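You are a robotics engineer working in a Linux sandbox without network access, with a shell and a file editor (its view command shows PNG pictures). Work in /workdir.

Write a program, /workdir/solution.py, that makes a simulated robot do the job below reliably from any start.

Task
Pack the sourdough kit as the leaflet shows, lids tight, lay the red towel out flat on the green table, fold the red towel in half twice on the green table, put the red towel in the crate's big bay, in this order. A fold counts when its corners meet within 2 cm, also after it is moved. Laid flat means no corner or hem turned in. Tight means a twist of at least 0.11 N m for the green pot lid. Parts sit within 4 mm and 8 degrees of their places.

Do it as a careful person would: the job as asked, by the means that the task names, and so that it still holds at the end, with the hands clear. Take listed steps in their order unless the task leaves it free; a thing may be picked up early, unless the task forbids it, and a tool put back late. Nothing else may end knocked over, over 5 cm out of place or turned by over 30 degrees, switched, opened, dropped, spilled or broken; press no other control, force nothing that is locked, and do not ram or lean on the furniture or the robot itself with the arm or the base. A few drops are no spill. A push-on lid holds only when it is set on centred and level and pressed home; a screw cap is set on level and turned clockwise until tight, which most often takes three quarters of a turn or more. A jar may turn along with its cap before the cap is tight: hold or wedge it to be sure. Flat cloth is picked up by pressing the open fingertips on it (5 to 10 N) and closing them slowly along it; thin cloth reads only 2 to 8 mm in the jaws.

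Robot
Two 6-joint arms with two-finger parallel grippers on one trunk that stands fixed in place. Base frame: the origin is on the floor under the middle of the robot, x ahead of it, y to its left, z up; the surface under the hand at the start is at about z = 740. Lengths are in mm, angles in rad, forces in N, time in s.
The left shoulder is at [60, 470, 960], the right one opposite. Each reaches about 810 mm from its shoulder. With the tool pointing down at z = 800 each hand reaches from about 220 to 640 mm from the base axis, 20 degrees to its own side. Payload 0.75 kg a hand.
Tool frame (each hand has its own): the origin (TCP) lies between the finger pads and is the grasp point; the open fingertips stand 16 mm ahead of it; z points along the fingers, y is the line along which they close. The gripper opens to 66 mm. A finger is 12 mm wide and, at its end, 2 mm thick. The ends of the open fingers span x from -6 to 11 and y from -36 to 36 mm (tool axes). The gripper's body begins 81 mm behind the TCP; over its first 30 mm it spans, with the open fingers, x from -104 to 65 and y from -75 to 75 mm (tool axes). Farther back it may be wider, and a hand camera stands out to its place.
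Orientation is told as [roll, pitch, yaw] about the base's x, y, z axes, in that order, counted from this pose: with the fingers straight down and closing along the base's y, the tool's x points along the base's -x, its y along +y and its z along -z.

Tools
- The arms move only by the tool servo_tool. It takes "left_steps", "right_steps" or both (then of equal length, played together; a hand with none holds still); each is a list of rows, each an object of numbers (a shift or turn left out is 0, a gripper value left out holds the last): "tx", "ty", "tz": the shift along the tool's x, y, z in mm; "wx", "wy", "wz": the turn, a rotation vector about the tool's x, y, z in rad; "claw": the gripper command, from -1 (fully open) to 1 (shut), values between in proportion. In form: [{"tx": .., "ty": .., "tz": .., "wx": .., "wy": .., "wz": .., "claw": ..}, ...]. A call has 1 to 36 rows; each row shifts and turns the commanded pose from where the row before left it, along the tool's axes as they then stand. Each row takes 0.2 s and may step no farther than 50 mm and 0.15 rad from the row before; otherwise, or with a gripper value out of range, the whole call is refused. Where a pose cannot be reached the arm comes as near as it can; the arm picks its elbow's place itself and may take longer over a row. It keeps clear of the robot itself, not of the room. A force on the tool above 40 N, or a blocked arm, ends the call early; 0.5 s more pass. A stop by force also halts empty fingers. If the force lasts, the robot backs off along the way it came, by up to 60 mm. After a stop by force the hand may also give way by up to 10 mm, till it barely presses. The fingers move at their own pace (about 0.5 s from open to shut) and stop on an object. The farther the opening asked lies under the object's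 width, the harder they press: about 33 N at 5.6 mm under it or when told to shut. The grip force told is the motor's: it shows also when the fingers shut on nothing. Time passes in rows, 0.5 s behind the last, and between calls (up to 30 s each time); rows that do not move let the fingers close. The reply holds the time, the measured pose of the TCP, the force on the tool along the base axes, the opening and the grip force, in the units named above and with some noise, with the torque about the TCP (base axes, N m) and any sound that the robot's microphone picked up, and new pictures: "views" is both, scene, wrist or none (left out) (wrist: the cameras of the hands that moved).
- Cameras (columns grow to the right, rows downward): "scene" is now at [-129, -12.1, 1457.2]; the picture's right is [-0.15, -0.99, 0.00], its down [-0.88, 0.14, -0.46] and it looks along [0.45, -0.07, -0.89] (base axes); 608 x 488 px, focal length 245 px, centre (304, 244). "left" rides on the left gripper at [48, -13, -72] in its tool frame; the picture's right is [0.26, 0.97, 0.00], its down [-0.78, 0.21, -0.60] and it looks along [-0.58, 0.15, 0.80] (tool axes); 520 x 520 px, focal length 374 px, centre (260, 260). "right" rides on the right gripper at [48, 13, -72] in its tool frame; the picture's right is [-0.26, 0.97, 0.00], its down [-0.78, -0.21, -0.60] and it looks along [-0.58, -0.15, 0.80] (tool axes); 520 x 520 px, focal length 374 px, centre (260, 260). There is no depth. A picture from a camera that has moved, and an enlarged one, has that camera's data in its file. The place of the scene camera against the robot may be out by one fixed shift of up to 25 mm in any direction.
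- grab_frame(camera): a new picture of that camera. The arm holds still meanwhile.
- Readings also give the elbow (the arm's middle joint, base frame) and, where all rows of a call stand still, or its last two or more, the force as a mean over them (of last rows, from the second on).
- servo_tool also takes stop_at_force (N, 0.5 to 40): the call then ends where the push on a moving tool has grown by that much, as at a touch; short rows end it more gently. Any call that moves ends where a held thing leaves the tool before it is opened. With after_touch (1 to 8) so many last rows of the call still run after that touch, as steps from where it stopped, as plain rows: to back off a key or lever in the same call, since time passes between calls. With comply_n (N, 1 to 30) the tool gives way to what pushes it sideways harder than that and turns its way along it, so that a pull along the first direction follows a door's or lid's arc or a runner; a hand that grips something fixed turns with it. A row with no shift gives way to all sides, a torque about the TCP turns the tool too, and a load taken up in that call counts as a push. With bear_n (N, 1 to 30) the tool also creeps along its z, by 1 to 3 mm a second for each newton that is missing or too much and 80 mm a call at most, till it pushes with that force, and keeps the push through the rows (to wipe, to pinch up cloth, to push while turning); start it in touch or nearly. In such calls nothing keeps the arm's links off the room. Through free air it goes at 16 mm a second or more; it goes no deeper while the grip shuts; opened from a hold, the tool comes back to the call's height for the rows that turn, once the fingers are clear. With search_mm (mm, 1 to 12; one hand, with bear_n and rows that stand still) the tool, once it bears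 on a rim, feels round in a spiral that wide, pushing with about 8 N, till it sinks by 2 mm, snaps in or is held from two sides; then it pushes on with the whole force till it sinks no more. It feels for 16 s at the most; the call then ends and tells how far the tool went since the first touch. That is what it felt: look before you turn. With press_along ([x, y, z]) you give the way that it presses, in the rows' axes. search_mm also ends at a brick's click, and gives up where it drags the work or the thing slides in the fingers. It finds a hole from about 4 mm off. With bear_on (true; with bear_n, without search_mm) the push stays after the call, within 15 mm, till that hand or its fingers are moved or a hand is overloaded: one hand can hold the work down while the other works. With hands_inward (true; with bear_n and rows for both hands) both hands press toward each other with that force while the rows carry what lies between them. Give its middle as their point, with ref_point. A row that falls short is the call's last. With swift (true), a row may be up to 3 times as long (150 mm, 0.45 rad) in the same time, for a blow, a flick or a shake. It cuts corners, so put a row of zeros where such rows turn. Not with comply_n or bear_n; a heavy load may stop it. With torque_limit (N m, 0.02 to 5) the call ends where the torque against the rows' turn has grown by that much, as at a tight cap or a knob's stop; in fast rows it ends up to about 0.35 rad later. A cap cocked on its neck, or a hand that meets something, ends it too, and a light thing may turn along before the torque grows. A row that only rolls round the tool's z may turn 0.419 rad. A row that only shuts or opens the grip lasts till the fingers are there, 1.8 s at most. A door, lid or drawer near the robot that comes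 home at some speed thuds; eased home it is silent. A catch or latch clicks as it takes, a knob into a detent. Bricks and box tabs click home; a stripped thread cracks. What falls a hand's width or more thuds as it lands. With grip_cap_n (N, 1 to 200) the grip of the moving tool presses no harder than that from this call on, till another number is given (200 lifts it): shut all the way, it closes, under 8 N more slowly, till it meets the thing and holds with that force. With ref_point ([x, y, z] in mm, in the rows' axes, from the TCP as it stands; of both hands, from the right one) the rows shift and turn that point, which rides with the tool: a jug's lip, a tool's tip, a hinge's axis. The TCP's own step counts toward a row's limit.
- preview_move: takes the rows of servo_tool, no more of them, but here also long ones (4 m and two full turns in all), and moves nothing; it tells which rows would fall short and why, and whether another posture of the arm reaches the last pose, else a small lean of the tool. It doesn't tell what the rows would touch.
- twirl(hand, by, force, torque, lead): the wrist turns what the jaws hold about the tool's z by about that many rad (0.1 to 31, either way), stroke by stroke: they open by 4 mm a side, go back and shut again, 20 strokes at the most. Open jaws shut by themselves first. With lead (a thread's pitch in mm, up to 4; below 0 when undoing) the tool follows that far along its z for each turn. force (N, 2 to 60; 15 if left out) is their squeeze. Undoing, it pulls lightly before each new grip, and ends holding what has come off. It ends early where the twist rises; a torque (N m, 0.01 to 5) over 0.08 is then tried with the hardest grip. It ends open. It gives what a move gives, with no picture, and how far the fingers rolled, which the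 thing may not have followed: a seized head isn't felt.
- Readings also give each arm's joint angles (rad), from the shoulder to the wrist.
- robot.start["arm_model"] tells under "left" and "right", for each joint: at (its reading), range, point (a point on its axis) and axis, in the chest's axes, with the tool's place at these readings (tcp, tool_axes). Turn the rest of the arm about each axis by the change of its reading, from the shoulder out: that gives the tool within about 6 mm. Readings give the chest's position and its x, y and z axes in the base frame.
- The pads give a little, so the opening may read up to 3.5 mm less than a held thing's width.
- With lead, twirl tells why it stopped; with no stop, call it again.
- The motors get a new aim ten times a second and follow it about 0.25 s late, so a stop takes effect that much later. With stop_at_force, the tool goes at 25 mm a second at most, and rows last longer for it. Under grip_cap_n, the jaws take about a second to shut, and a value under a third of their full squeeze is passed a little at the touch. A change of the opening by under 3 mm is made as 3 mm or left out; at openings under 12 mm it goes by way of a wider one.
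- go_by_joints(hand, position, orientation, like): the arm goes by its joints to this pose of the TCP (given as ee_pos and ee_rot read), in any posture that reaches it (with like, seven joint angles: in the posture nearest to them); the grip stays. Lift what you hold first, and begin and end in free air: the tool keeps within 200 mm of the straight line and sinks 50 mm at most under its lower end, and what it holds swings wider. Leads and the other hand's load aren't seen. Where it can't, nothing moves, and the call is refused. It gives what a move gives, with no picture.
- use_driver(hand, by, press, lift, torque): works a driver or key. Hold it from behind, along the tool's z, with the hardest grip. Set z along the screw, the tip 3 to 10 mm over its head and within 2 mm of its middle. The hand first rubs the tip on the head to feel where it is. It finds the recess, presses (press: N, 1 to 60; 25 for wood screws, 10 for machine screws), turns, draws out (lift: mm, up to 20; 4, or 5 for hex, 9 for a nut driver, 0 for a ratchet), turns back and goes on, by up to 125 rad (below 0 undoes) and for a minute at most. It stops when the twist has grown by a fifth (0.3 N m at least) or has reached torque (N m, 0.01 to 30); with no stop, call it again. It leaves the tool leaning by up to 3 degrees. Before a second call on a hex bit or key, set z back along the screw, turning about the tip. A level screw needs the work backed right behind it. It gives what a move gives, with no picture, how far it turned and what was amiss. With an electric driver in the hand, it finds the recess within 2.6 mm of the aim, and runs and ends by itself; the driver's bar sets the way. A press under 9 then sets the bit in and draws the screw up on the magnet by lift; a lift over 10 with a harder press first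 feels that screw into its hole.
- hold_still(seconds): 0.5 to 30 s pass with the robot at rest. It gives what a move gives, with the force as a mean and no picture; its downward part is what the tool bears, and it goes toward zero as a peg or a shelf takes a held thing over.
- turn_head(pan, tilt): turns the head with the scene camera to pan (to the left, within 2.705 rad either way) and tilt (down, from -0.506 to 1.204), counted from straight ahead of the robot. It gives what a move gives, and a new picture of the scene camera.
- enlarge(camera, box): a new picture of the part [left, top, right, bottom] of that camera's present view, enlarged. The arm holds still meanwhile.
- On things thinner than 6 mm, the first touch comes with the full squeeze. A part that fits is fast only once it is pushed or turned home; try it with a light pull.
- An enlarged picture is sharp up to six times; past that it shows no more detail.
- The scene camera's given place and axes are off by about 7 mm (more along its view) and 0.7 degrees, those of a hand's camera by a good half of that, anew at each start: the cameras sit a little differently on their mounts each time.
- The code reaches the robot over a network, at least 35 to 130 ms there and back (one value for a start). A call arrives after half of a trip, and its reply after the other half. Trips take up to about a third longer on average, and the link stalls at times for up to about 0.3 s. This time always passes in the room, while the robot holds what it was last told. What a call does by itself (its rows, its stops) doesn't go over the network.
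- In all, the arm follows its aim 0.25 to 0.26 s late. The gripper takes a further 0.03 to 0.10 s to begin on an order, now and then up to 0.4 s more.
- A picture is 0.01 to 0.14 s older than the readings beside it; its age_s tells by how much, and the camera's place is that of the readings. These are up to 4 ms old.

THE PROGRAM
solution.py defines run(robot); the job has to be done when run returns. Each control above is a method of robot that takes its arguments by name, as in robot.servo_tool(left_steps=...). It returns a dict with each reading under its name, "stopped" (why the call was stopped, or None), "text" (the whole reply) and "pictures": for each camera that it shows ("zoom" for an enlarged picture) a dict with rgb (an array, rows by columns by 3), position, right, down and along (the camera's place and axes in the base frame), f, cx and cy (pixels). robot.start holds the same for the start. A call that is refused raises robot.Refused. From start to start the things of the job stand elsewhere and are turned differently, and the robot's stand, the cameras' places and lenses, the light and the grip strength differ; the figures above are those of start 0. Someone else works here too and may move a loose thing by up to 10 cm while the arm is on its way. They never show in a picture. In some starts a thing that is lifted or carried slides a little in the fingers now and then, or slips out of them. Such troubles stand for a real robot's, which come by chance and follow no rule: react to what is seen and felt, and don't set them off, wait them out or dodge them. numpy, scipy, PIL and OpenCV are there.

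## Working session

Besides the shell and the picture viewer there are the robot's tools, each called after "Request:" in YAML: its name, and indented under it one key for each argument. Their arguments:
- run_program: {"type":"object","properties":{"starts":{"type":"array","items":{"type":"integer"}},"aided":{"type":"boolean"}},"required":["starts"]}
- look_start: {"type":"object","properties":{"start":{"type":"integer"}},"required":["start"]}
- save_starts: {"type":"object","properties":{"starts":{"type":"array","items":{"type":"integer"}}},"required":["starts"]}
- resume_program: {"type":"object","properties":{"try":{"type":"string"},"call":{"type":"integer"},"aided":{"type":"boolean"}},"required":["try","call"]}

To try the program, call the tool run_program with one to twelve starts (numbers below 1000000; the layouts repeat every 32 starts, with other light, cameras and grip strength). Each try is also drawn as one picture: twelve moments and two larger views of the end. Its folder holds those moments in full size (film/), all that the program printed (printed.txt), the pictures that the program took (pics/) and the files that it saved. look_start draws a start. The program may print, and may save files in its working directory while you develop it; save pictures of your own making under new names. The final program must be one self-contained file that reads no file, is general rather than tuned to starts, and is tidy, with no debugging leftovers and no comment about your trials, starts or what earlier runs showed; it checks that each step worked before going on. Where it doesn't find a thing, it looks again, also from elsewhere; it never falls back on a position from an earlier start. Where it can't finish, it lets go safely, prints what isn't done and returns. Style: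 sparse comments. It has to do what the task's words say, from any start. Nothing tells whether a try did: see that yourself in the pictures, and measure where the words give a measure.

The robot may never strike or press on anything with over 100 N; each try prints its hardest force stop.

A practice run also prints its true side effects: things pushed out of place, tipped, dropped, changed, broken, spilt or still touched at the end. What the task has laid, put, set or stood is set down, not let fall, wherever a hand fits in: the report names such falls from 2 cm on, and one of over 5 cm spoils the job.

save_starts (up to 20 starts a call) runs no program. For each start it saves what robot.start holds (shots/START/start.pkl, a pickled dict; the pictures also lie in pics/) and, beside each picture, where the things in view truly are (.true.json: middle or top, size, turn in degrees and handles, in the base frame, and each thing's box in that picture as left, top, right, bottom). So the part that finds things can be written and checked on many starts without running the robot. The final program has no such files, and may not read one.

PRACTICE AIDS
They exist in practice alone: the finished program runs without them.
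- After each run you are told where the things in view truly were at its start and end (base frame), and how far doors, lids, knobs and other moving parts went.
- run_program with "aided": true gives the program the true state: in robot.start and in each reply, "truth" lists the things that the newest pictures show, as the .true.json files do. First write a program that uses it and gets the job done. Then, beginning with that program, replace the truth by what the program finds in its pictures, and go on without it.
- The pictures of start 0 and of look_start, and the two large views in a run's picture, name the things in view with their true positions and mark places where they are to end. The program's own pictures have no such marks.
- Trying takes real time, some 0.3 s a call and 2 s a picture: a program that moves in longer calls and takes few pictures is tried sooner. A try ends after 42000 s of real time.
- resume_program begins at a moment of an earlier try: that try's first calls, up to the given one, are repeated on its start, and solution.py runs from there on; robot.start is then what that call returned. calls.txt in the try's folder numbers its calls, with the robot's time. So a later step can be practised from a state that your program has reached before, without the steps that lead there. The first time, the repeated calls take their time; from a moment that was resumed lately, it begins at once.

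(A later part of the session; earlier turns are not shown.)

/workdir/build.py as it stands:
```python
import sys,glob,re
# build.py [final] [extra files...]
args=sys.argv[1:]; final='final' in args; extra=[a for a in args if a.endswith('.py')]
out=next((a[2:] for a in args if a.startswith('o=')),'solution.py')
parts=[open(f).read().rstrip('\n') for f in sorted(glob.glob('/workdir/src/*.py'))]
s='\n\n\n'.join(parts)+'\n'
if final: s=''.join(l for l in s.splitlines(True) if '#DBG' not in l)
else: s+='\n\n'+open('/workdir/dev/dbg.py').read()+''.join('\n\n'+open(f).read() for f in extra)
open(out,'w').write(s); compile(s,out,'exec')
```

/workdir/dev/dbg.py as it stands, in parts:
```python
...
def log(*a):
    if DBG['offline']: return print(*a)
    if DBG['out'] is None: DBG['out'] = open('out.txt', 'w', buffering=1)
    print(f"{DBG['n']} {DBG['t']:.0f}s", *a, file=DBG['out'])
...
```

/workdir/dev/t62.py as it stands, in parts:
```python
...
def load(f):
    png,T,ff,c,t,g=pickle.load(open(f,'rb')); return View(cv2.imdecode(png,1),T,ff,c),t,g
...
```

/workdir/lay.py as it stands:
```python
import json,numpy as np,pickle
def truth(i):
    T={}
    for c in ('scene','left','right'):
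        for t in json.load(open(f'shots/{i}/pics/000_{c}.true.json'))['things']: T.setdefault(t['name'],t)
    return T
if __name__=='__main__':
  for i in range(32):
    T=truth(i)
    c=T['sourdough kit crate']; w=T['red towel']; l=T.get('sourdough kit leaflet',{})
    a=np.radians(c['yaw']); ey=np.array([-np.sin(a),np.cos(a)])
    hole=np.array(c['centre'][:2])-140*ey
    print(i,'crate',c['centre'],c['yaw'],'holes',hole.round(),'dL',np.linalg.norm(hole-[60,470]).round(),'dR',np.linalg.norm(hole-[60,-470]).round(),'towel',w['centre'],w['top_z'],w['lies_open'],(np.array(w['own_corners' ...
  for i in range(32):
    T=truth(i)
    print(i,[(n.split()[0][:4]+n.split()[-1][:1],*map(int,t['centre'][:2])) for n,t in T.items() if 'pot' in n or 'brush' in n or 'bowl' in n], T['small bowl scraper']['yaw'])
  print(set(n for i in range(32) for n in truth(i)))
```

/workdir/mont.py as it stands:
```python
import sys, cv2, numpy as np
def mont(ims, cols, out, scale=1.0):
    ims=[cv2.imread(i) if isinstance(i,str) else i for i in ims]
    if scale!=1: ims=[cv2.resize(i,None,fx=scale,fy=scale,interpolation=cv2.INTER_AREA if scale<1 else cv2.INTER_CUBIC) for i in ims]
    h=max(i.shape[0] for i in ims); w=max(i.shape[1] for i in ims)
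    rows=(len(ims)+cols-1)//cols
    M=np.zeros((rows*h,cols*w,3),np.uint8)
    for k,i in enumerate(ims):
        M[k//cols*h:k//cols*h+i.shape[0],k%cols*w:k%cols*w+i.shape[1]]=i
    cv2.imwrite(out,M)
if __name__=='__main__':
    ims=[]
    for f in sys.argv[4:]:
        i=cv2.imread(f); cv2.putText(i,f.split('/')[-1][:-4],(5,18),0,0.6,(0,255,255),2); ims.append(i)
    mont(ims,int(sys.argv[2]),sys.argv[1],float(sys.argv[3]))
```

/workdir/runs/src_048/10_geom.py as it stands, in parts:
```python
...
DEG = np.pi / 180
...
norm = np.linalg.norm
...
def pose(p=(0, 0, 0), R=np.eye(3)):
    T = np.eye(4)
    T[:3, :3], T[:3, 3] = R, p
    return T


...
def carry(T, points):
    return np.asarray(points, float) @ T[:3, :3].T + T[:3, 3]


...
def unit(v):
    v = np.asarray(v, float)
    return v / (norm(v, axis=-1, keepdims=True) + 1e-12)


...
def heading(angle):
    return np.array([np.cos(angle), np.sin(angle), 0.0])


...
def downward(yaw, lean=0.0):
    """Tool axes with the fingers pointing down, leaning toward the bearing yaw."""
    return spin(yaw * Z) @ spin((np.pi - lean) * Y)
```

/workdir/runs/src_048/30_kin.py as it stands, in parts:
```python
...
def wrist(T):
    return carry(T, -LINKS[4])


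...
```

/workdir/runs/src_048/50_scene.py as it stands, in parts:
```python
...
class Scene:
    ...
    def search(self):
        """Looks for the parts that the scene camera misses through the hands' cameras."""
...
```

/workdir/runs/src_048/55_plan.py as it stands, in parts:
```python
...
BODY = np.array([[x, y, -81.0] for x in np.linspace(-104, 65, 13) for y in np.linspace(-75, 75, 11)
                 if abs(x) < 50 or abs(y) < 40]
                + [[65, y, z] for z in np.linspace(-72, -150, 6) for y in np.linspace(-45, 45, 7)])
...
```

```bash
cd /workdir/dev; export OMP_NUM_THREADS=1; head -30 t13.py; cat > t120.py <<'EOF'
__name__='x'; exec(open('/workdir/dev/t13.py').read())
import glob,pickle
def dist(P):
    dx=P[:,0]-200; dz=P[:,2]-833
    return np.where((dx<0)&(dz<0),np.maximum(dx,dz),np.hypot(np.maximum(dx,0),np.maximum(dz,0)))
for r in sorted(glob.glob('/workdir/runs/048_start*')):
    L=[]
    with open(r+'/log.pkl','rb') as f:
        try:
            while 1: L.append(pickle.load(f))
        except Exception: pass
    if len(L)==1: L=L[0]
    ok=[];bad=[]
    for n,e in enumerate(L[:330]):
        rep=e[-1] if not isinstance(e,dict) else e.get('reply',e)
        if 'right_ee_pos' not in rep: continue
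        R = Rotation.from_euler('xyz', rep['right_ee_rot']).as_matrix(); T=pose(rep['right_ee_pos'],R@downward(0))
        P=carry(T,BODY); d=dist(P)
        (bad if any("body" in str(v) and 'reach' in k for k,v in rep.items()) else ok).append((round(d.min()),n,np.int32(P[d.argmin()]).tolist(),np.int32(BODY[d.argmin()]).tolist(),np.int32(wrist(T)).tolist()))
    print(r[-8:],'ok',min(ok),'bad',len(bad),sorted(bad)[-1:] , sorted(bad)[:1])
EOF
python3 t120.py
```

```text
exec(open('/workdir/dev/lib.py').read())
import lay
class Fake:
    def __init__(s,i): s.start=pickle.load(open(f'/workdir/shots/{i}/start.pkl','rb'))
def world(i):
    rig=Rig(Fake(i)); s=Scene(rig); T=lay.truth(i)
    s.table.T=standing(T.get('green table',{'top':[600,-70]})['top'])
    for t in [s.crate,s.rest]+s.parts:
        n=TRUE_NAMES.get(t.name,t.name)
        if n in T: t.T=truthT(T[n])
    s.rest.T=s.home=shifted(s.scraper.T,-6*Z)
    v=vw(f'/workdir/shots/{i}/pics/000_scene.png'); s.find_clutter(v)
    patch=np.maximum(footprint(np.array(T['red towel']['corners'])),s.towel>0)>0
    s.towel=np.float32(patch*np.minimum(15+1.5*CELL*ndimage.distance_transform_edt(patch),60)); s.leaflet=0*s.towel
    return rig,s,Packer(rig,s)
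if __name__=='__main__':
  log=lambda *a:None
  for i in map(int,sys.argv[1:]):
    rig,s,p=world(i); t0=time.time(); out=[i]
    def drag(shortfall,overhang=.9*CRATE_CORNERS):
        path=p.plan_drag(shortfall,overhang); b=shortfall(s.crate.T); s.crate.T=path[-1]@inverse(path[0])@s.crate.T; s.follow_crate(); g=gap(path[0],path[-1]); out.append('[%.0f>%.0f]'%(b,shortfall(s.crate.T))+(str((np.int32(s.crate.foot[:2]).tolist(),int(bearing(s.crate.T[:3,0])/DEG),np.int32(path[0][:2,3]).tolist(),np.int32(g[:2]).tolist())) if 'v' in os.environ else ''))
    def take(arm,part,hold):
        if hold is None: raise Trouble('no hold')
        out.append(arm.side[0]+'%.0f'%(180-tilt(hold)/DEG)); p.part=part; return True
    def put(arm,spot): p.part.T=spot
    p.drag_crate,p.take,p.put_down,p.let_go,s.survey=drag,take,put,lambda:out.append('T'),lambda *a:None
    try:
        for k in range(4):
            if p.crate_is_handy(): break
            drag(p.shortfall)Traceback (most recent call last):
  File "/workdir/dev/t120.py", line 16, in <module>
    if 'right_ee_pos' not in rep: continue
       ^^^^^^^^^^^^^^^^^^^^^^^^^
TypeError: argument of type 'float' is not iterable
```

```bash
cd /workdir/dev; export OMP_NUM_THREADS=1; grep -n "def record" -A12 *.py ../build.py | head -30
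```

```text
dbg.py:23:def record(name, k, r):
dbg.py-24-    DBG['n'] += 1; DBG['t'] = r.get('time_s', DBG['t'])
dbg.py-25-    for t in r.get('truth') or []: DBG['truth'][t['name']] = t
dbg.py-26-    if DBG['offline']: return
dbg.py-27-    if DBG['log'] is None: DBG['log'] = open('log.pkl', 'wb')
dbg.py-28-    _pickle.dump((name, k, {a: b for a, b in r.items() if a != 'pictures'}, _time.time() - DBG['t0']), DBG['log']); DBG['log'].flush()
dbg.py-29-    odd = {a: b for a, b in r.items() if not a.startswith(('left_', 'right_', 'chest', 'head')) and 'joints allow' not in a and 'times; it has' not in a and a != 'taken' and not a.startswith(('stops so', 'stopped in')) and a not in ('pictures', 'text', 'truth', 'time_s') and b is not None}
dbg.py-30-    if odd: log('  !', name, odd)
dbg.py-31-def show(tag, view, things=(), others=()):
dbg.py-32-    if not DBG['offline']: cv2.imwrite(f"d{DBG['n']:04d}_{tag}.jpg", draw(view, things, others))
dbg.py-33-def truth(thing, raw=False):
dbg.py-34-    t = DBG['truth'].get(TRUE_NAMES.get(thing.name, thing.name))
dbg.py-35-    if raw: return log('  RAW', t)
--
ident.py:7:def record(*a):
ident.py-8-    _record(*a)
ident.py-9-    if _time.time() - DBG['t0'] > DBG.get('cap', 1e9): raise Cap
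ident.py-10-import traceback as _tb
ident.py-11-def attempt(step):
ident.py-12-    try: step(); return True
ident.py-13-    except Exception: log('EXCEPTION', _tb.format_exc())
ident.py-14-_take = Packer.take
ident.py-15-def take(self, arm, part, hold):
ident.py-16-    ok = _take(self, arm, part, hold)
ident.py-17-    where, lean, side = DBG.get('drops', {}).get(part.name, (None,) * 3)
ident.py-18-    if ok and where and side in ('', arm.side):
ident.py-19-        del DBG['drops'][part.name]; s = self.scene
```

```bash
cd /workdir/dev; export OMP_NUM_THREADS=1; sed -i "s/rep=e\[-1\].*/rep=e[2]/" t120.py; python3 t120.py
```

```text
start101 ok (16, 321, [214, 53, 840], [65, 45, -72], [279, 58, 975]) bad 0 [] []
start105 ok (19, 37, [190, -402, 852], [65, 45, -72], [240, -337, 977]) bad 0 [] []
start108 ok (25, 285, [224, 69, 839], [36, 75, -81], [287, 27, 963]) bad 0 [] []
start112 ok (45, 37, [234, -381, 861], [36, 75, -81], [311, -343, 979]) bad 0 [] []
start114 ok (15, 306, [214, 46, 838], [65, 45, -72], [266, 54, 979]) bad 0 [] []
start117 ok (17, 38, [204, -418, 849], [65, -45, -72], [247, -485, 976]) bad 1 [(17, 37, [204, -418, 849], [65, -45, -72], [247, -485, 976])] [(17, 37, [204, -418, 849], [65, -45, -72], [247, -485, 976])]
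start119 ok (17, 309, [211, 31, 846], [36, 75, -81], [280, 25, 973]) bad 0 [] []
start123 ok (44, 297, [234, 42, 860], [36, 75, -81], [312, 15, 979]) bad 0 [] []
start125 ok (0, 206, [200, -162, 821], [-104, -30, -81], [181, -194, 978]) bad 49 [(10, 194, [209, -163, 801], [-104, -30, -81], [186, -198, 957])] [(0, 203, [200, -162, 821], [-104, -30, -81], [181, -194, 978])]
start127 ok (88, 130, [280, 4, 870], [36, 75, -81], [366, 4, 986]) bad 0 [] []
_start96 ok (29, 303, [215, -145, 857], [36, 75, -81], [294, -148, 979]) bad 0 [] []
_start98 ok (21, 193, [213, 56, 849], [36, 75, -81], [277, 45, 979]) bad 0 [] []
```

```bash
cd /workdir/dev; export OMP_NUM_THREADS=1; cat t95.py; python3 t95.py 048
```

```text
# fold 2: corners (ordered bottom outer, bottom inner, top inner, top outer) hung / laid / end / bay
from lib import *
import re,ast
for d in sorted(sum([glob.glob('../runs/%s_start*'%a) for a in sys.argv[1:]],[])):
    O=open(d+'/out.txt').read().splitlines(); g=next((np.array(re.search(r'\[(.*)\]',l)[1].split(),float) for l in O if ' gauge ' in l),0*Z)
    cl=lambda l:np.array(ast.literal_eval(re.search(r'\[\[.*\]\]',l)[0]))
    for i,l in enumerate(O):
        if ' flung ' not in l: continue
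        a=max(j for j in range(i) if 'CHECKPOINT fold1' in O[j] or j==0)
        P=[(j,re.search(r'pinch (\w+) \[(.*?)\]',O[j])) for j in range(a,i) if ' pinch ' in O[j]]
        try:
            A=cl([x for x in O[a:P[0][0]] if 'CLOTH' in x][-1])+g; H=cl([x for x in O[a:i] if 'CLOTH hung' in x][-1]); nxt=[x for x in O[i:i+14] if 'CLOTH' in x]; E=cl(nxt[1])
        except Exception: continue
        p={m[1]:np.array(m[2].split(),float) for j,m in P}; u=unit(p['left']-p['right']); w=np.cross(u,Z); s=(A-p['left'])@w
        near=sorted(np.flatnonzero(s<0),key=lambda k:A[k,2]); far=sorted(np.flatnonzero(s>0),key=lambda k:A[k,2])
        if len(near)!=2: continue
        near=sorted(near,key=lambda k:H[k,0]); far=[{0:3,3:0,1:2,2:1}[k] for k in near[::-1]]; o=near+far
        W=' '.join('/'.join(re.findall(r"', ([\d.]+)\)",x)) for x in O[a:i] if ' raised ' in x)
        gp=lambda C:int(max(norm(a-b) for a in C for b in C)); B=[x for x in O[i:i+45] if 'CLOTH towed' in x]
        print(d[9:].replace('_start','/'),l.split()[0],'pre',np.int32(np.abs(s[o])).tolist(),'hung',(H[o,2].min()-H[o,2]).tolist(),'end x',(E[o,0]-E[o,0].max()).tolist(),'y',(E[o,1]-E[o,1].max()).tolist(),'gap',gp(E),gp(cl(B[0])) if B else '-','rej'*any('second fold' in x for x in O[i:i+16]),'|',W)
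48/101 972 pre [208, 207, 178, 179] hung [0, -1, 0, -4] end x [-13, -6, 0, -4] y [0, -16, -15, -10] gap 21 - rej | 3.5/6.2
48/105 1056 pre [215, 216, 173, 175] hung [-4, 0, -1, -9] end x [-17, -1, 0, -4] y [-17, -29, -13, 0] gap 29 - rej | 4.5/3.6
48/108 1003 pre [191, 198, 196, 198] hung [-12, 0, -8, -18] end x [-18, -3, 0, -10] y [-11, -18, -19, 0] gap 22 - rej | 4.3/5.7
48/112 1056 pre [198, 199, 196, 192] hung [-8, -5, 0, -11] end x [-17, -8, 0, -4] y [0, -11, -10, -11] gap 19 - rej | 4.5/5.2
48/114 1107 pre [202, 205, 184, 188] hung [-17, 0, -6, -7] end x [-19, 0, -1, 0] y [0, -15, -10, -1] gap 24 14  | 3.1/2.9
48/114 1360 pre [202, 201, 187, 185] hung [-7, 0, 0, -14] end x [-13, -4, 0, -15] y [-10, -14, -25, 0] gap 29 - rej | 5.0/5.7
48/117 903 pre [207, 212, 181, 183] hung [-23, 0, 0, -30] end x [-54, -39, 0, -40] y [-19, -115, -122, 0] gap 128 - rej | 7.3/3.8
48/119 993 pre [208, 206, 184, 182] hung [-1, -3, 0, -10] end x [-16, -9, 0, -5] y [0, -14, -7, -4] gap 17 19  | 3.3/3.6
48/119 1466 pre [203, 211, 181, 180] hung [-12, 0, -5, -7] end x [-37, -1, 0, -8] y [-15, -15, -14, 0] gap 37 -  | 3.9/3.6
48/123 1231 pre [203, 196, 195, 187] hung [-5, -5, 0, -15] end x [-19, -5, 0, -9] y [-2, -12, 0, -4] gap 20 28  | 3.0/5.7
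48/127 1090 pre [202, 208, 182, 182] hung [-8, 0, -36, -36] end x [-13, 0, -29, -28] y [-41, -50, -7, 0] gap 57 - rej | 4.0/3.7
48/96 939 pre [206, 210, 186, 186] hung [-2, 0, 0, -12] end x [-16, -1, 0, -8] y [-4, -13, -8, 0] gap 17 10  | 2.9/5.0
48/98 1047 pre [186, 187, 206, 205] hung [-8, 0, -3, -11] end x [-22, -1, 0, -4] y [-5, -18, -14, 0] gap 24 - rej | 5.2/3.8
48/98 1232 pre [187, 179, 214, 207] hung [-6, -4, 0, -26] end x [-18, -11, 0, -21] y [-4, -16, -20, 0] gap 29 - rej | 2.1/5.9 3.4/5.9
```

```bash
cd /workdir; cat src/70_towel.py
```

```text
# ---------------------------------------------------------------- seeing the towel

LONG, SHORT = 393.0, 353.0
STRIPES = 34.0  # their distance from the long hems
NEAR, FAR = 1, -1
Tip = collections.namedtuple('Tip', 'point out angle hem')


def quadrangle(points):
    """The near right, far right, far left and near left corner, from a line fitted to each side."""
    box = np.c_[cv2.boxPoints(cv2.minAreaRect(np.float32(points[:, :2]))), points[:4, 2]]
    box = box[np.argsort([bearing(corner - box.mean(0)) for corner in box])]
    lines = []
    for a, b in zip(np.roll(box, 1, 0), box):
        along, inward = unit(b - a), np.cross(Z, unit(b - a))
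        s, depth = (points - a) @ along, (points - a) @ inward
        near = (np.abs(s / norm(b - a) - 0.5) < 0.38) & (depth < 0.4 * depth.max())
        slope, offset = stats.siegelslopes(depth[near], s[near]) if near.sum() > 20 else (0, 0)
        normal = inward - slope * along
        lines.append(np.r_[normal[:2], -offset - normal @ a])
    meets = np.cross(lines, np.roll(lines, -1, 0))
    return np.c_[meets[:, :2] / meets[:, 2:], box[:, 2]]


class Outline:
    """The towel's outline in a scene picture, cast on the plane at z, and its pointed places."""

    def __init__(self, view, z=TABLE + 2):
        self.red = red = morph(view.tint('red') > 0.5, cv2.MORPH_OPEN, 1)
        pale = (view.tint('table') < 0.3) & (view.rgb[..., 1] > 0.9 * np.median(view.rgb[..., 1]))
        self.view, self.stripes = view, np.float32(pale & ~red & morph(red, cv2.MORPH_CLOSE, 14))
        patches = blobs(morph(red | (self.stripes > 0), cv2.MORPH_CLOSE, 4), 3000)
        if not patches:
            raise Trouble('the towel is not in view')
        pixels = max(cv2.findContours(np.uint8(patches[0]), cv2.RETR_EXTERNAL, cv2.CHAIN_APPROX_NONE)[0], key=len)
        points = ndimage.gaussian_filter1d(view.onto(pixels[:, 0], z), 1.5, axis=0, mode='wrap')
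        run = np.r_[0, np.cumsum(norm(np.diff(points, axis=0), axis=1))]
        self.points = np.stack([np.interp(np.arange(0, run[-1], 2.0), run, column) for column in points.T], 1)
        self.area = cv2.contourArea(np.float32(self.points[:, :2])) / (LONG * SHORT)
        self.corners = quadrangle(self.points)
        self.sides = norm(self.corners - np.roll(self.corners, 1, 0), axis=1)  # near, right, far, left
        before, after = (unit(np.roll(self.points, 18 * way, 0) - np.roll(self.points, 3 * way, 0)) for way in (1, -1))
        angles = np.arctan2(np.cross(after, before)[:, 2], (before * after).sum(1)) % (2 * np.pi)
        bulge = self.points - ndimage.gaussian_filter1d(self.points, 8, axis=0, mode='wrap')
        height = norm(bulge, axis=1) * (angles < 140 * DEG)
        peaks = (height > 2) & (height == ndimage.maximum_filter1d(height, 25, mode='wrap'))
        self.tips = [self.tip(k, -unit(before[k] + after[k]), angles[k]) for k in np.flatnonzero(peaks)]
        show_outline(view, self)  #DBG

    def tip(self, k, out, angle):
        """The stripes run beside the long hem, so they end in the other edge of a true corner."""
        inside = np.roll(self.points, -k, 0) - 9 * out
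        before, after = (sample(self.stripes, self.view.project(inside[way * np.arange(4, 23)])).mean() for way in (-1, 1))
        is_corner = abs(before - after) > 0.15 and 60 * DEG < angle < 125 * DEG
        hem = spin(np.sign(before - after) * 135 * DEG * Z) @ out if is_corner else None
        return Tip(self.points[k] + 1.5 * out, out, angle, hem)

    def extreme(self, way):
        """The tip that sticks out farthest that way."""
        point = self.points[(self.points @ way).argmax()]
        close = self.points[norm(self.points - point, axis=1) < 45]
        return min([tip for tip in self.tips if norm(tip.point - point) < 25]
                   + [Tip(point, unit(point - close.mean(0)), np.pi, None)], key=lambda tip: tip.angle)

    def trailing(self, arm):
        return self.extreme(unit([-1, 0.45 * arm.sign, 0]))

    def hem_end(self, hold):
        """The corner at the other end of the long hem that is held at that point, if its stripes show that it lies on top."""
        start, contour = self.view.onto(self.view.project(hold), self.points[0, 2]), np.float32(self.points[:, :2])
        for patch in blobs(morph(self.stripes, cv2.MORPH_CLOSE, 7), 1500):
            points = self.view.onto(np.argwhere(patch)[:, ::-1], start[2])
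            far = norm(points - start, axis=1)
            end = points[far > far.max() - 5].mean(0)
            hem = unit(points[far > far.max() - 100].mean(0) - end)
            spans = far.min() < min(130, far.max() - 170) and 250 < norm(end - hold) < 380
            if spans and hem @ unit(start - end) > 0.75 and end[0] < hold[0] - 90:
                side = min(np.cross(hem, (Z, -Z)), key=lambda side: cv2.pointPolygonTest(contour, (end + 70 * hem + 50 * side)[:2], True))
                corner = Tip(end + STRIPES * side - 2 * hem, unit(side - hem), np.pi / 2, hem)
                return corner if cv2.pointPolygonTest(contour, corner.point[:2], True) > -12 else corner._replace(point=end + 12 * side)

    def ends(self, edge):
        """The left and the right tip of the near or the far edge."""
        return [self.extreme(unit([-edge, side, 0])) for side in (1, -1)]

    def middles(self):
        """The places on the near, right, far and left side that lie halfway between the very tips of the corners."""
        before, after = (unit(self.corners - np.roll(self.corners, way, 0)) for way in (1, -1))
        tips = np.array([self.points[far > far.max() - 3].mean(0) for far in unit(before + after) @ self.points.T])
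        halfway = (tips + np.roll(tips, 1, 0)) / 2
        edge = self.points[cKDTree(self.points).query(halfway, 21)[1]].mean(1)
        return edge + ((halfway - edge) * before).sum(1, keepdims=True) * before

    def has_moved(self, view):
        return (morph(view.tint('red') > 0.5, cv2.MORPH_OPEN, 2) & ~morph(self.red, cv2.MORPH_DILATE, 6)).sum() > 800

    def stripe_depths(self, left, right):
        """How far the stripes lie behind the edge between the two points, at places along it; 0 where none show."""
        edge = self.points[cKDTree(self.points).query(np.linspace(left, right, 16)[1:-1])[1]]
        depths = np.arange(0, 80, 2.0)
        marks = sample(self.stripes, self.view.project(edge[:, None] + depths[:, None] * np.cross(unit(left - right), Z)))
        return (marks.sum(1) > 3) * (marks @ depths) / (marks.sum(1) + 1e-6)

    def hem(self, edge):
        """The length of that edge, and the depths of the stripes behind it."""
        left, right = (tip.point for tip in self.ends(edge)[::edge])
        return norm(left - right), self.stripe_depths(left, right)

    def lies_open(self):
        """Whether it is spread with a long hem toward the robot, turned in or not."""
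        left, right = (tip.point for tip in self.ends(NEAR))
        length, depths = self.hem(NEAR)
        return self.area > 0.55 and length > max(0.7 * LONG, 2.4 * abs(left[0] - right[0])) and (depths > 0).mean() > 0.7

    def is_whole(self, edge):
        """Whether that edge is a long hem in its full length."""
        length, depths = self.hem(edge)
        off = np.abs(depths - STRIPES)
        return abs(length - LONG) < 18 and (off < 9).mean() > 0.75 and (off[depths > 0] < 15).all()

    def lacks(self):
        """How far the cloth stays short of each corner."""
        return cKDTree(self.points).query(self.corners)[0]

    def ears(self):
        """Which corners are turned in."""
        tips = [self.extreme(unit(corner - self.corners.mean(0))) for corner in self.corners]
        return np.array([tip.angle for tip in tips]) / DEG + self.lacks() > 118

    def flaw(self):
        """How far it strays from a four-sided shape."""
        sides = np.vstack([np.linspace(a, b, 30) for a, b in zip(np.roll(self.corners, 1, 0), self.corners)])
        return cKDTree(self.points).query(sides)[0].max()

    def measures(self, width, depth, tolerance):
        return np.abs(self.sides - (width, depth, width, depth)).max() < tolerance

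    def is_halved(self):
        """Layers that lie askew make the open side longer than the crease."""
        return (self.measures(LONG, SHORT / 2 - 5, 10) and self.flaw() < 16 and not self.ears()[1:3].any()
                and self.is_whole(FAR))

    def is_quartered(self, play):
        """Halves that lie askew make it wider than the doubled towel."""
        width, length = sorted(cv2.minAreaRect(np.float32(self.points[:, :2]))[1])
        return width < SHORT / 2 + play and length < LONG / 2 + 10 + play and self.flaw() < 19 and self.area > 0.233

    def notch(self):
        """How far apart the corners of the layers show at the far left."""
        corner = self.corners[2]
        a, b = unit(corner - self.corners[[1, 3]])
        close = self.points[norm(self.points - corner, axis=1) < 48]
        return norm(close[(close @ (a + 0.45 * b)).argmax()] - close[(close @ (b + 0.45 * a)).argmax()])

    def is_flat(self):
        return (self.measures(LONG, SHORT + 3, 15) and self.flaw() < 15 and not self.ears().any()
                and self.is_whole(NEAR) and self.is_whole(FAR))
```

```bash
cd /workdir/dev; export OMP_NUM_THREADS=1; cat > t121.py <<'EOF'
from lib import *
import re,ast
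R=[]
for d in sorted(sum([glob.glob('../runs/%s_start*'%a) for a in sys.argv[1:]],[])):
    O=open(d+'/out.txt').read().splitlines(); g=next((np.array(re.search(r'\[(.*)\]',l)[1].split(),float) for l in O if ' gauge ' in l),0*Z)
    cl=lambda l:np.array(ast.literal_eval(re.search(r'\[\[.*\]\]',l)[0]))
    for i,l in enumerate(O):
        if ' flung ' not in l: continue
        a=max(j for j in range(i) if 'CHECKPOINT fold1' in O[j] or j==0)
        P=[(j,re.search(r'pinch (\w+) \[(.*?)\]',O[j])) for j in range(a,i) if ' pinch ' in O[j]]
        try:
            A=cl([x for x in O[a:P[0][0]] if 'CLOTH' in x][-1])+g; H=cl([x for x in O[a:i] if 'CLOTH hung' in x][-1]); nxt=[x for x in O[i:i+14] if 'CLOTH' in x]; L=cl(nxt[0]); E=cl(nxt[1])
        except Exception: continue
        p={m[1]:np.array(m[2].split(),float) for j,m in P}; u=unit(p['left']-p['right']); w=np.cross(u,Z); s=(A-p['left'])@w
        near=sorted(np.flatnonzero(s<0),key=lambda k:A[k,2]); far=sorted(np.flatnonzero(s>0),key=lambda k:A[k,2])
        if len(near)!=2: continue
        near=sorted(near,key=lambda k:H[k,0]); far=[{0:3,3:0,1:2,2:1}[k] for k in near[::-1]]; o=near+far
        gp=lambda C:int(max(norm(a-b) for a in C for b in C))
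        t=[j for j in range(i,min(i+60,len(O))) if 'CLOTH towed' in O[j]]; bay=''; Bq=None
        if t:
            B=cl(([x for x in O[t[0]:t[0]+25] if 'CLOTH' in x][:2])[-1])[o]
            yaw=float(re.search(r'yaw (-?[\d.]+)',[x for x in O[:i] if 'TRUE crate' in x][-1])[1])*DEG if any('TRUE crate' in x for x in O[:i]) else 0
            bu,bv=heading(yaw+np.pi/2),heading(yaw+np.pi); Bq=np.c_[B@bu,B@bv,B[:,2]]; Bq-=Bq.max(0)
            bay='bay %s %s %s %d'%(*[np.int32(Bq[:,k]).tolist() for k in range(3)],gp(B))
        py=(A@u)[o]
        print(d[9:].replace('_start','/'),l.split()[0],'pre',np.int32(np.abs(s[o])).tolist(),np.int32(py-py.max()).tolist(),'end',(E[o,0]-E[o,0].max()).tolist(),(E[o,1]-E[o,1].max()).tolist(),gp(E),bay)
        R.append((E[o]-E[o].mean(0),Bq))
E=np.array([r[0] for r in R]); G=lambda E:norm(E[:,:,None]-E[:,None],axis=3).max((1,2)); E=E[G(E)<45]
print(len(E),'mean',np.round(E.mean(0)).T.tolist(),'sd',np.round(E.std(0)).T.tolist())
for dy in (0,4,7,10,13):
    print(dy,[ '%.2f/%.0f'%((G(F)<20).mean(),np.median(G(F))) for dx in (0,3,6,9) for F in [E+np.outer([-1,0,0,-1],Y)*dy+np.outer([1,1,0,0],X)*dx]])
EOF
python3 t121.py 048; python3 t121.py 039 040 041 042 043 044 045 046 047 | tail -45
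```

```text
48/101 972 pre [208, 207, 178, 179] [0, -10, -15, -8] end [-13, -6, 0, -4] [0, -16, -15, -10] 21 
48/105 1056 pre [215, 216, 173, 175] [0, -7, -11, -2] end [-17, -1, 0, -4] [-17, -29, -13, 0] 29 
48/108 1003 pre [191, 198, 196, 198] [-4, -8, -7, 0] end [-18, -3, 0, -10] [-11, -18, -19, 0] 22 
48/112 1056 pre [198, 199, 196, 192] [0, -5, -7, -5] end [-17, -8, 0, -4] [0, -11, -10, -11] 19 
48/114 1107 pre [202, 205, 184, 188] [0, -4, -9, -2] end [-19, 0, -1, 0] [0, -15, -10, -1] 24 bay [-2, 0, 0, 0] [0, -11, -7, 0] [-12, -7, -5, 0] 13
48/114 1360 pre [202, 201, 187, 185] [0, -4, -17, -5] end [-13, -4, 0, -15] [-10, -14, -25, 0] 29 
48/117 903 pre [207, 212, 181, 183] [-3, -11, -5, 0] end [-54, -39, 0, -40] [-19, -115, -122, 0] 128 
48/119 993 pre [208, 206, 184, 182] [0, -6, -12, -9] end [-16, -9, 0, -5] [0, -14, -7, -4] 17 bay [-2, 0, 0, -16] [0, -8, -4, -8] [-8, -7, -6, 0] 18
48/119 1466 pre [203, 211, 181, 180] [0, -10, -15, -2] end [-37, -1, 0, -8] [-15, -15, -14, 0] 37 
48/123 1231 pre [203, 196, 195, 187] [-4, 0, -7, -7] end [-19, -5, 0, -9] [-2, -12, 0, -4] 20 bay [-4, 0, 0, -13] [0, -9, -1, -13] [-21, -19, -12, 0] 26
48/127 1090 pre [202, 208, 182, 182] [-9, -16, -7, 0] end [-13, 0, -29, -28] [-41, -50, -7, 0] 57 
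48/96 939 pre [206, 210, 186, 186] [0, -3, -4, -3] end [-16, -1, 0, -8] [-4, -13, -8, 0] 17 bay [-6, 0, 0, -4] [0, -7, -3, 0] [-5, -4, -1, 0] 9
48/98 1047 pre [186, 187, 206, 205] [0, -9, -11, 0] end [-22, -1, 0, -4] [-5, -18, -14, 0] 24 
48/98 1232 pre [187, 179, 214, 207] [0, -4, -26, -8] end [-18, -11, 0, -21] [-4, -16, -20, 0] 29 
12 mean [[-11.0, 4.0, 8.0, 0.0], [4.0, -7.0, -4.0, 7.0], [-2.0, -1.0, 1.0, 3.0]] sd [[5.0, 3.0, 2.0, 4.0], [4.0, 3.0, 5.0, 5.0], [1.0, 2.0, 3.0, 4.0]]
0 ['0.25/23', '0.25/23', '0.33/23', '0.25/24']
4 ['0.42/22', '0.42/22', '0.42/22', '0.33/22']
7 ['0.42/21', '0.42/21', '0.42/21', '0.42/21']
10 ['0.50/20', '0.58/20', '0.50/20', '0.50/20']
13 ['0.58/19', '0.58/19', '0.58/19', '0.50/20']
39/12 445 pre [189, 202, 195, 198] [-10, -14, -5, 0] end [-30, 0, 0, -10] [-2, -20, -22, 0] 36 bay [-14, 0, 0, -19] [-8, -23, -27, 0] [-15, -2, 0, -7] 34
39/16 465 pre [206, 205, 187, 185] [0, -4, -5, -1] end [-53, -36, 0, -23] [0, -15, -43, -22] 68 
39/16 726 pre [201, 207, 187, 194] [-1, -5, -2, 0] end [-22, 0, -5, -3] [0, -4, -24, -23] 30 
39/18 290 pre [197, 198, 193, 189] [-3, -6, -19, 0] end [-22, -3, 0, -3] [0, -11, -12, -5] 25 bay [-11, 0, 0, -16] [0, -8, -9, -1] [-10, -3, -2, 0] 18
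39/2 367 pre [196, 198, 195, 195] [0, -5, -7, -4] end [-24, -2, -31, 0] [-16, -45, 0, -26] 53 
39/2 762 pre [194, 203, 190, 200] [-1, -11, -7, 0] end [-32, 0, 0, -8] [-1, -7, -14, 0] 34 
39/3 362 pre [174, 179, 211, 215] [0, -1, -9, 0] end [-27, -3, 0, -10] [-8, -21, -20, 0] 29 bay [-4, 0, -3, -51] [-29, -34, -33, 0] [-9, -8, -2, 0] 62
5 mean [[-18.0, 8.0, 8.0, 2.0], [8.0, -3.0, -9.0, 4.0], [-1.0, -0.0, 1.0, 1.0]] sd [[3.0, 2.0, 3.0, 2.0], [3.0, 6.0, 2.0, 8.0], [1.0, 1.0, 1.0, 1.0]]
0 ['0.00/30', '0.00/28', '0.00/27', '0.00/27']
4 ['0.00/30', '0.00/28', '0.00/27', '0.00/26']
7 ['0.00/30', '0.20/28', '0.20/28', '0.20/29']
10 ['0.00/30', '0.20/30', '0.20/30', '0.20/31']
13 ['0.00/31', '0.20/31', '0.20/31', '0.20/31']
```

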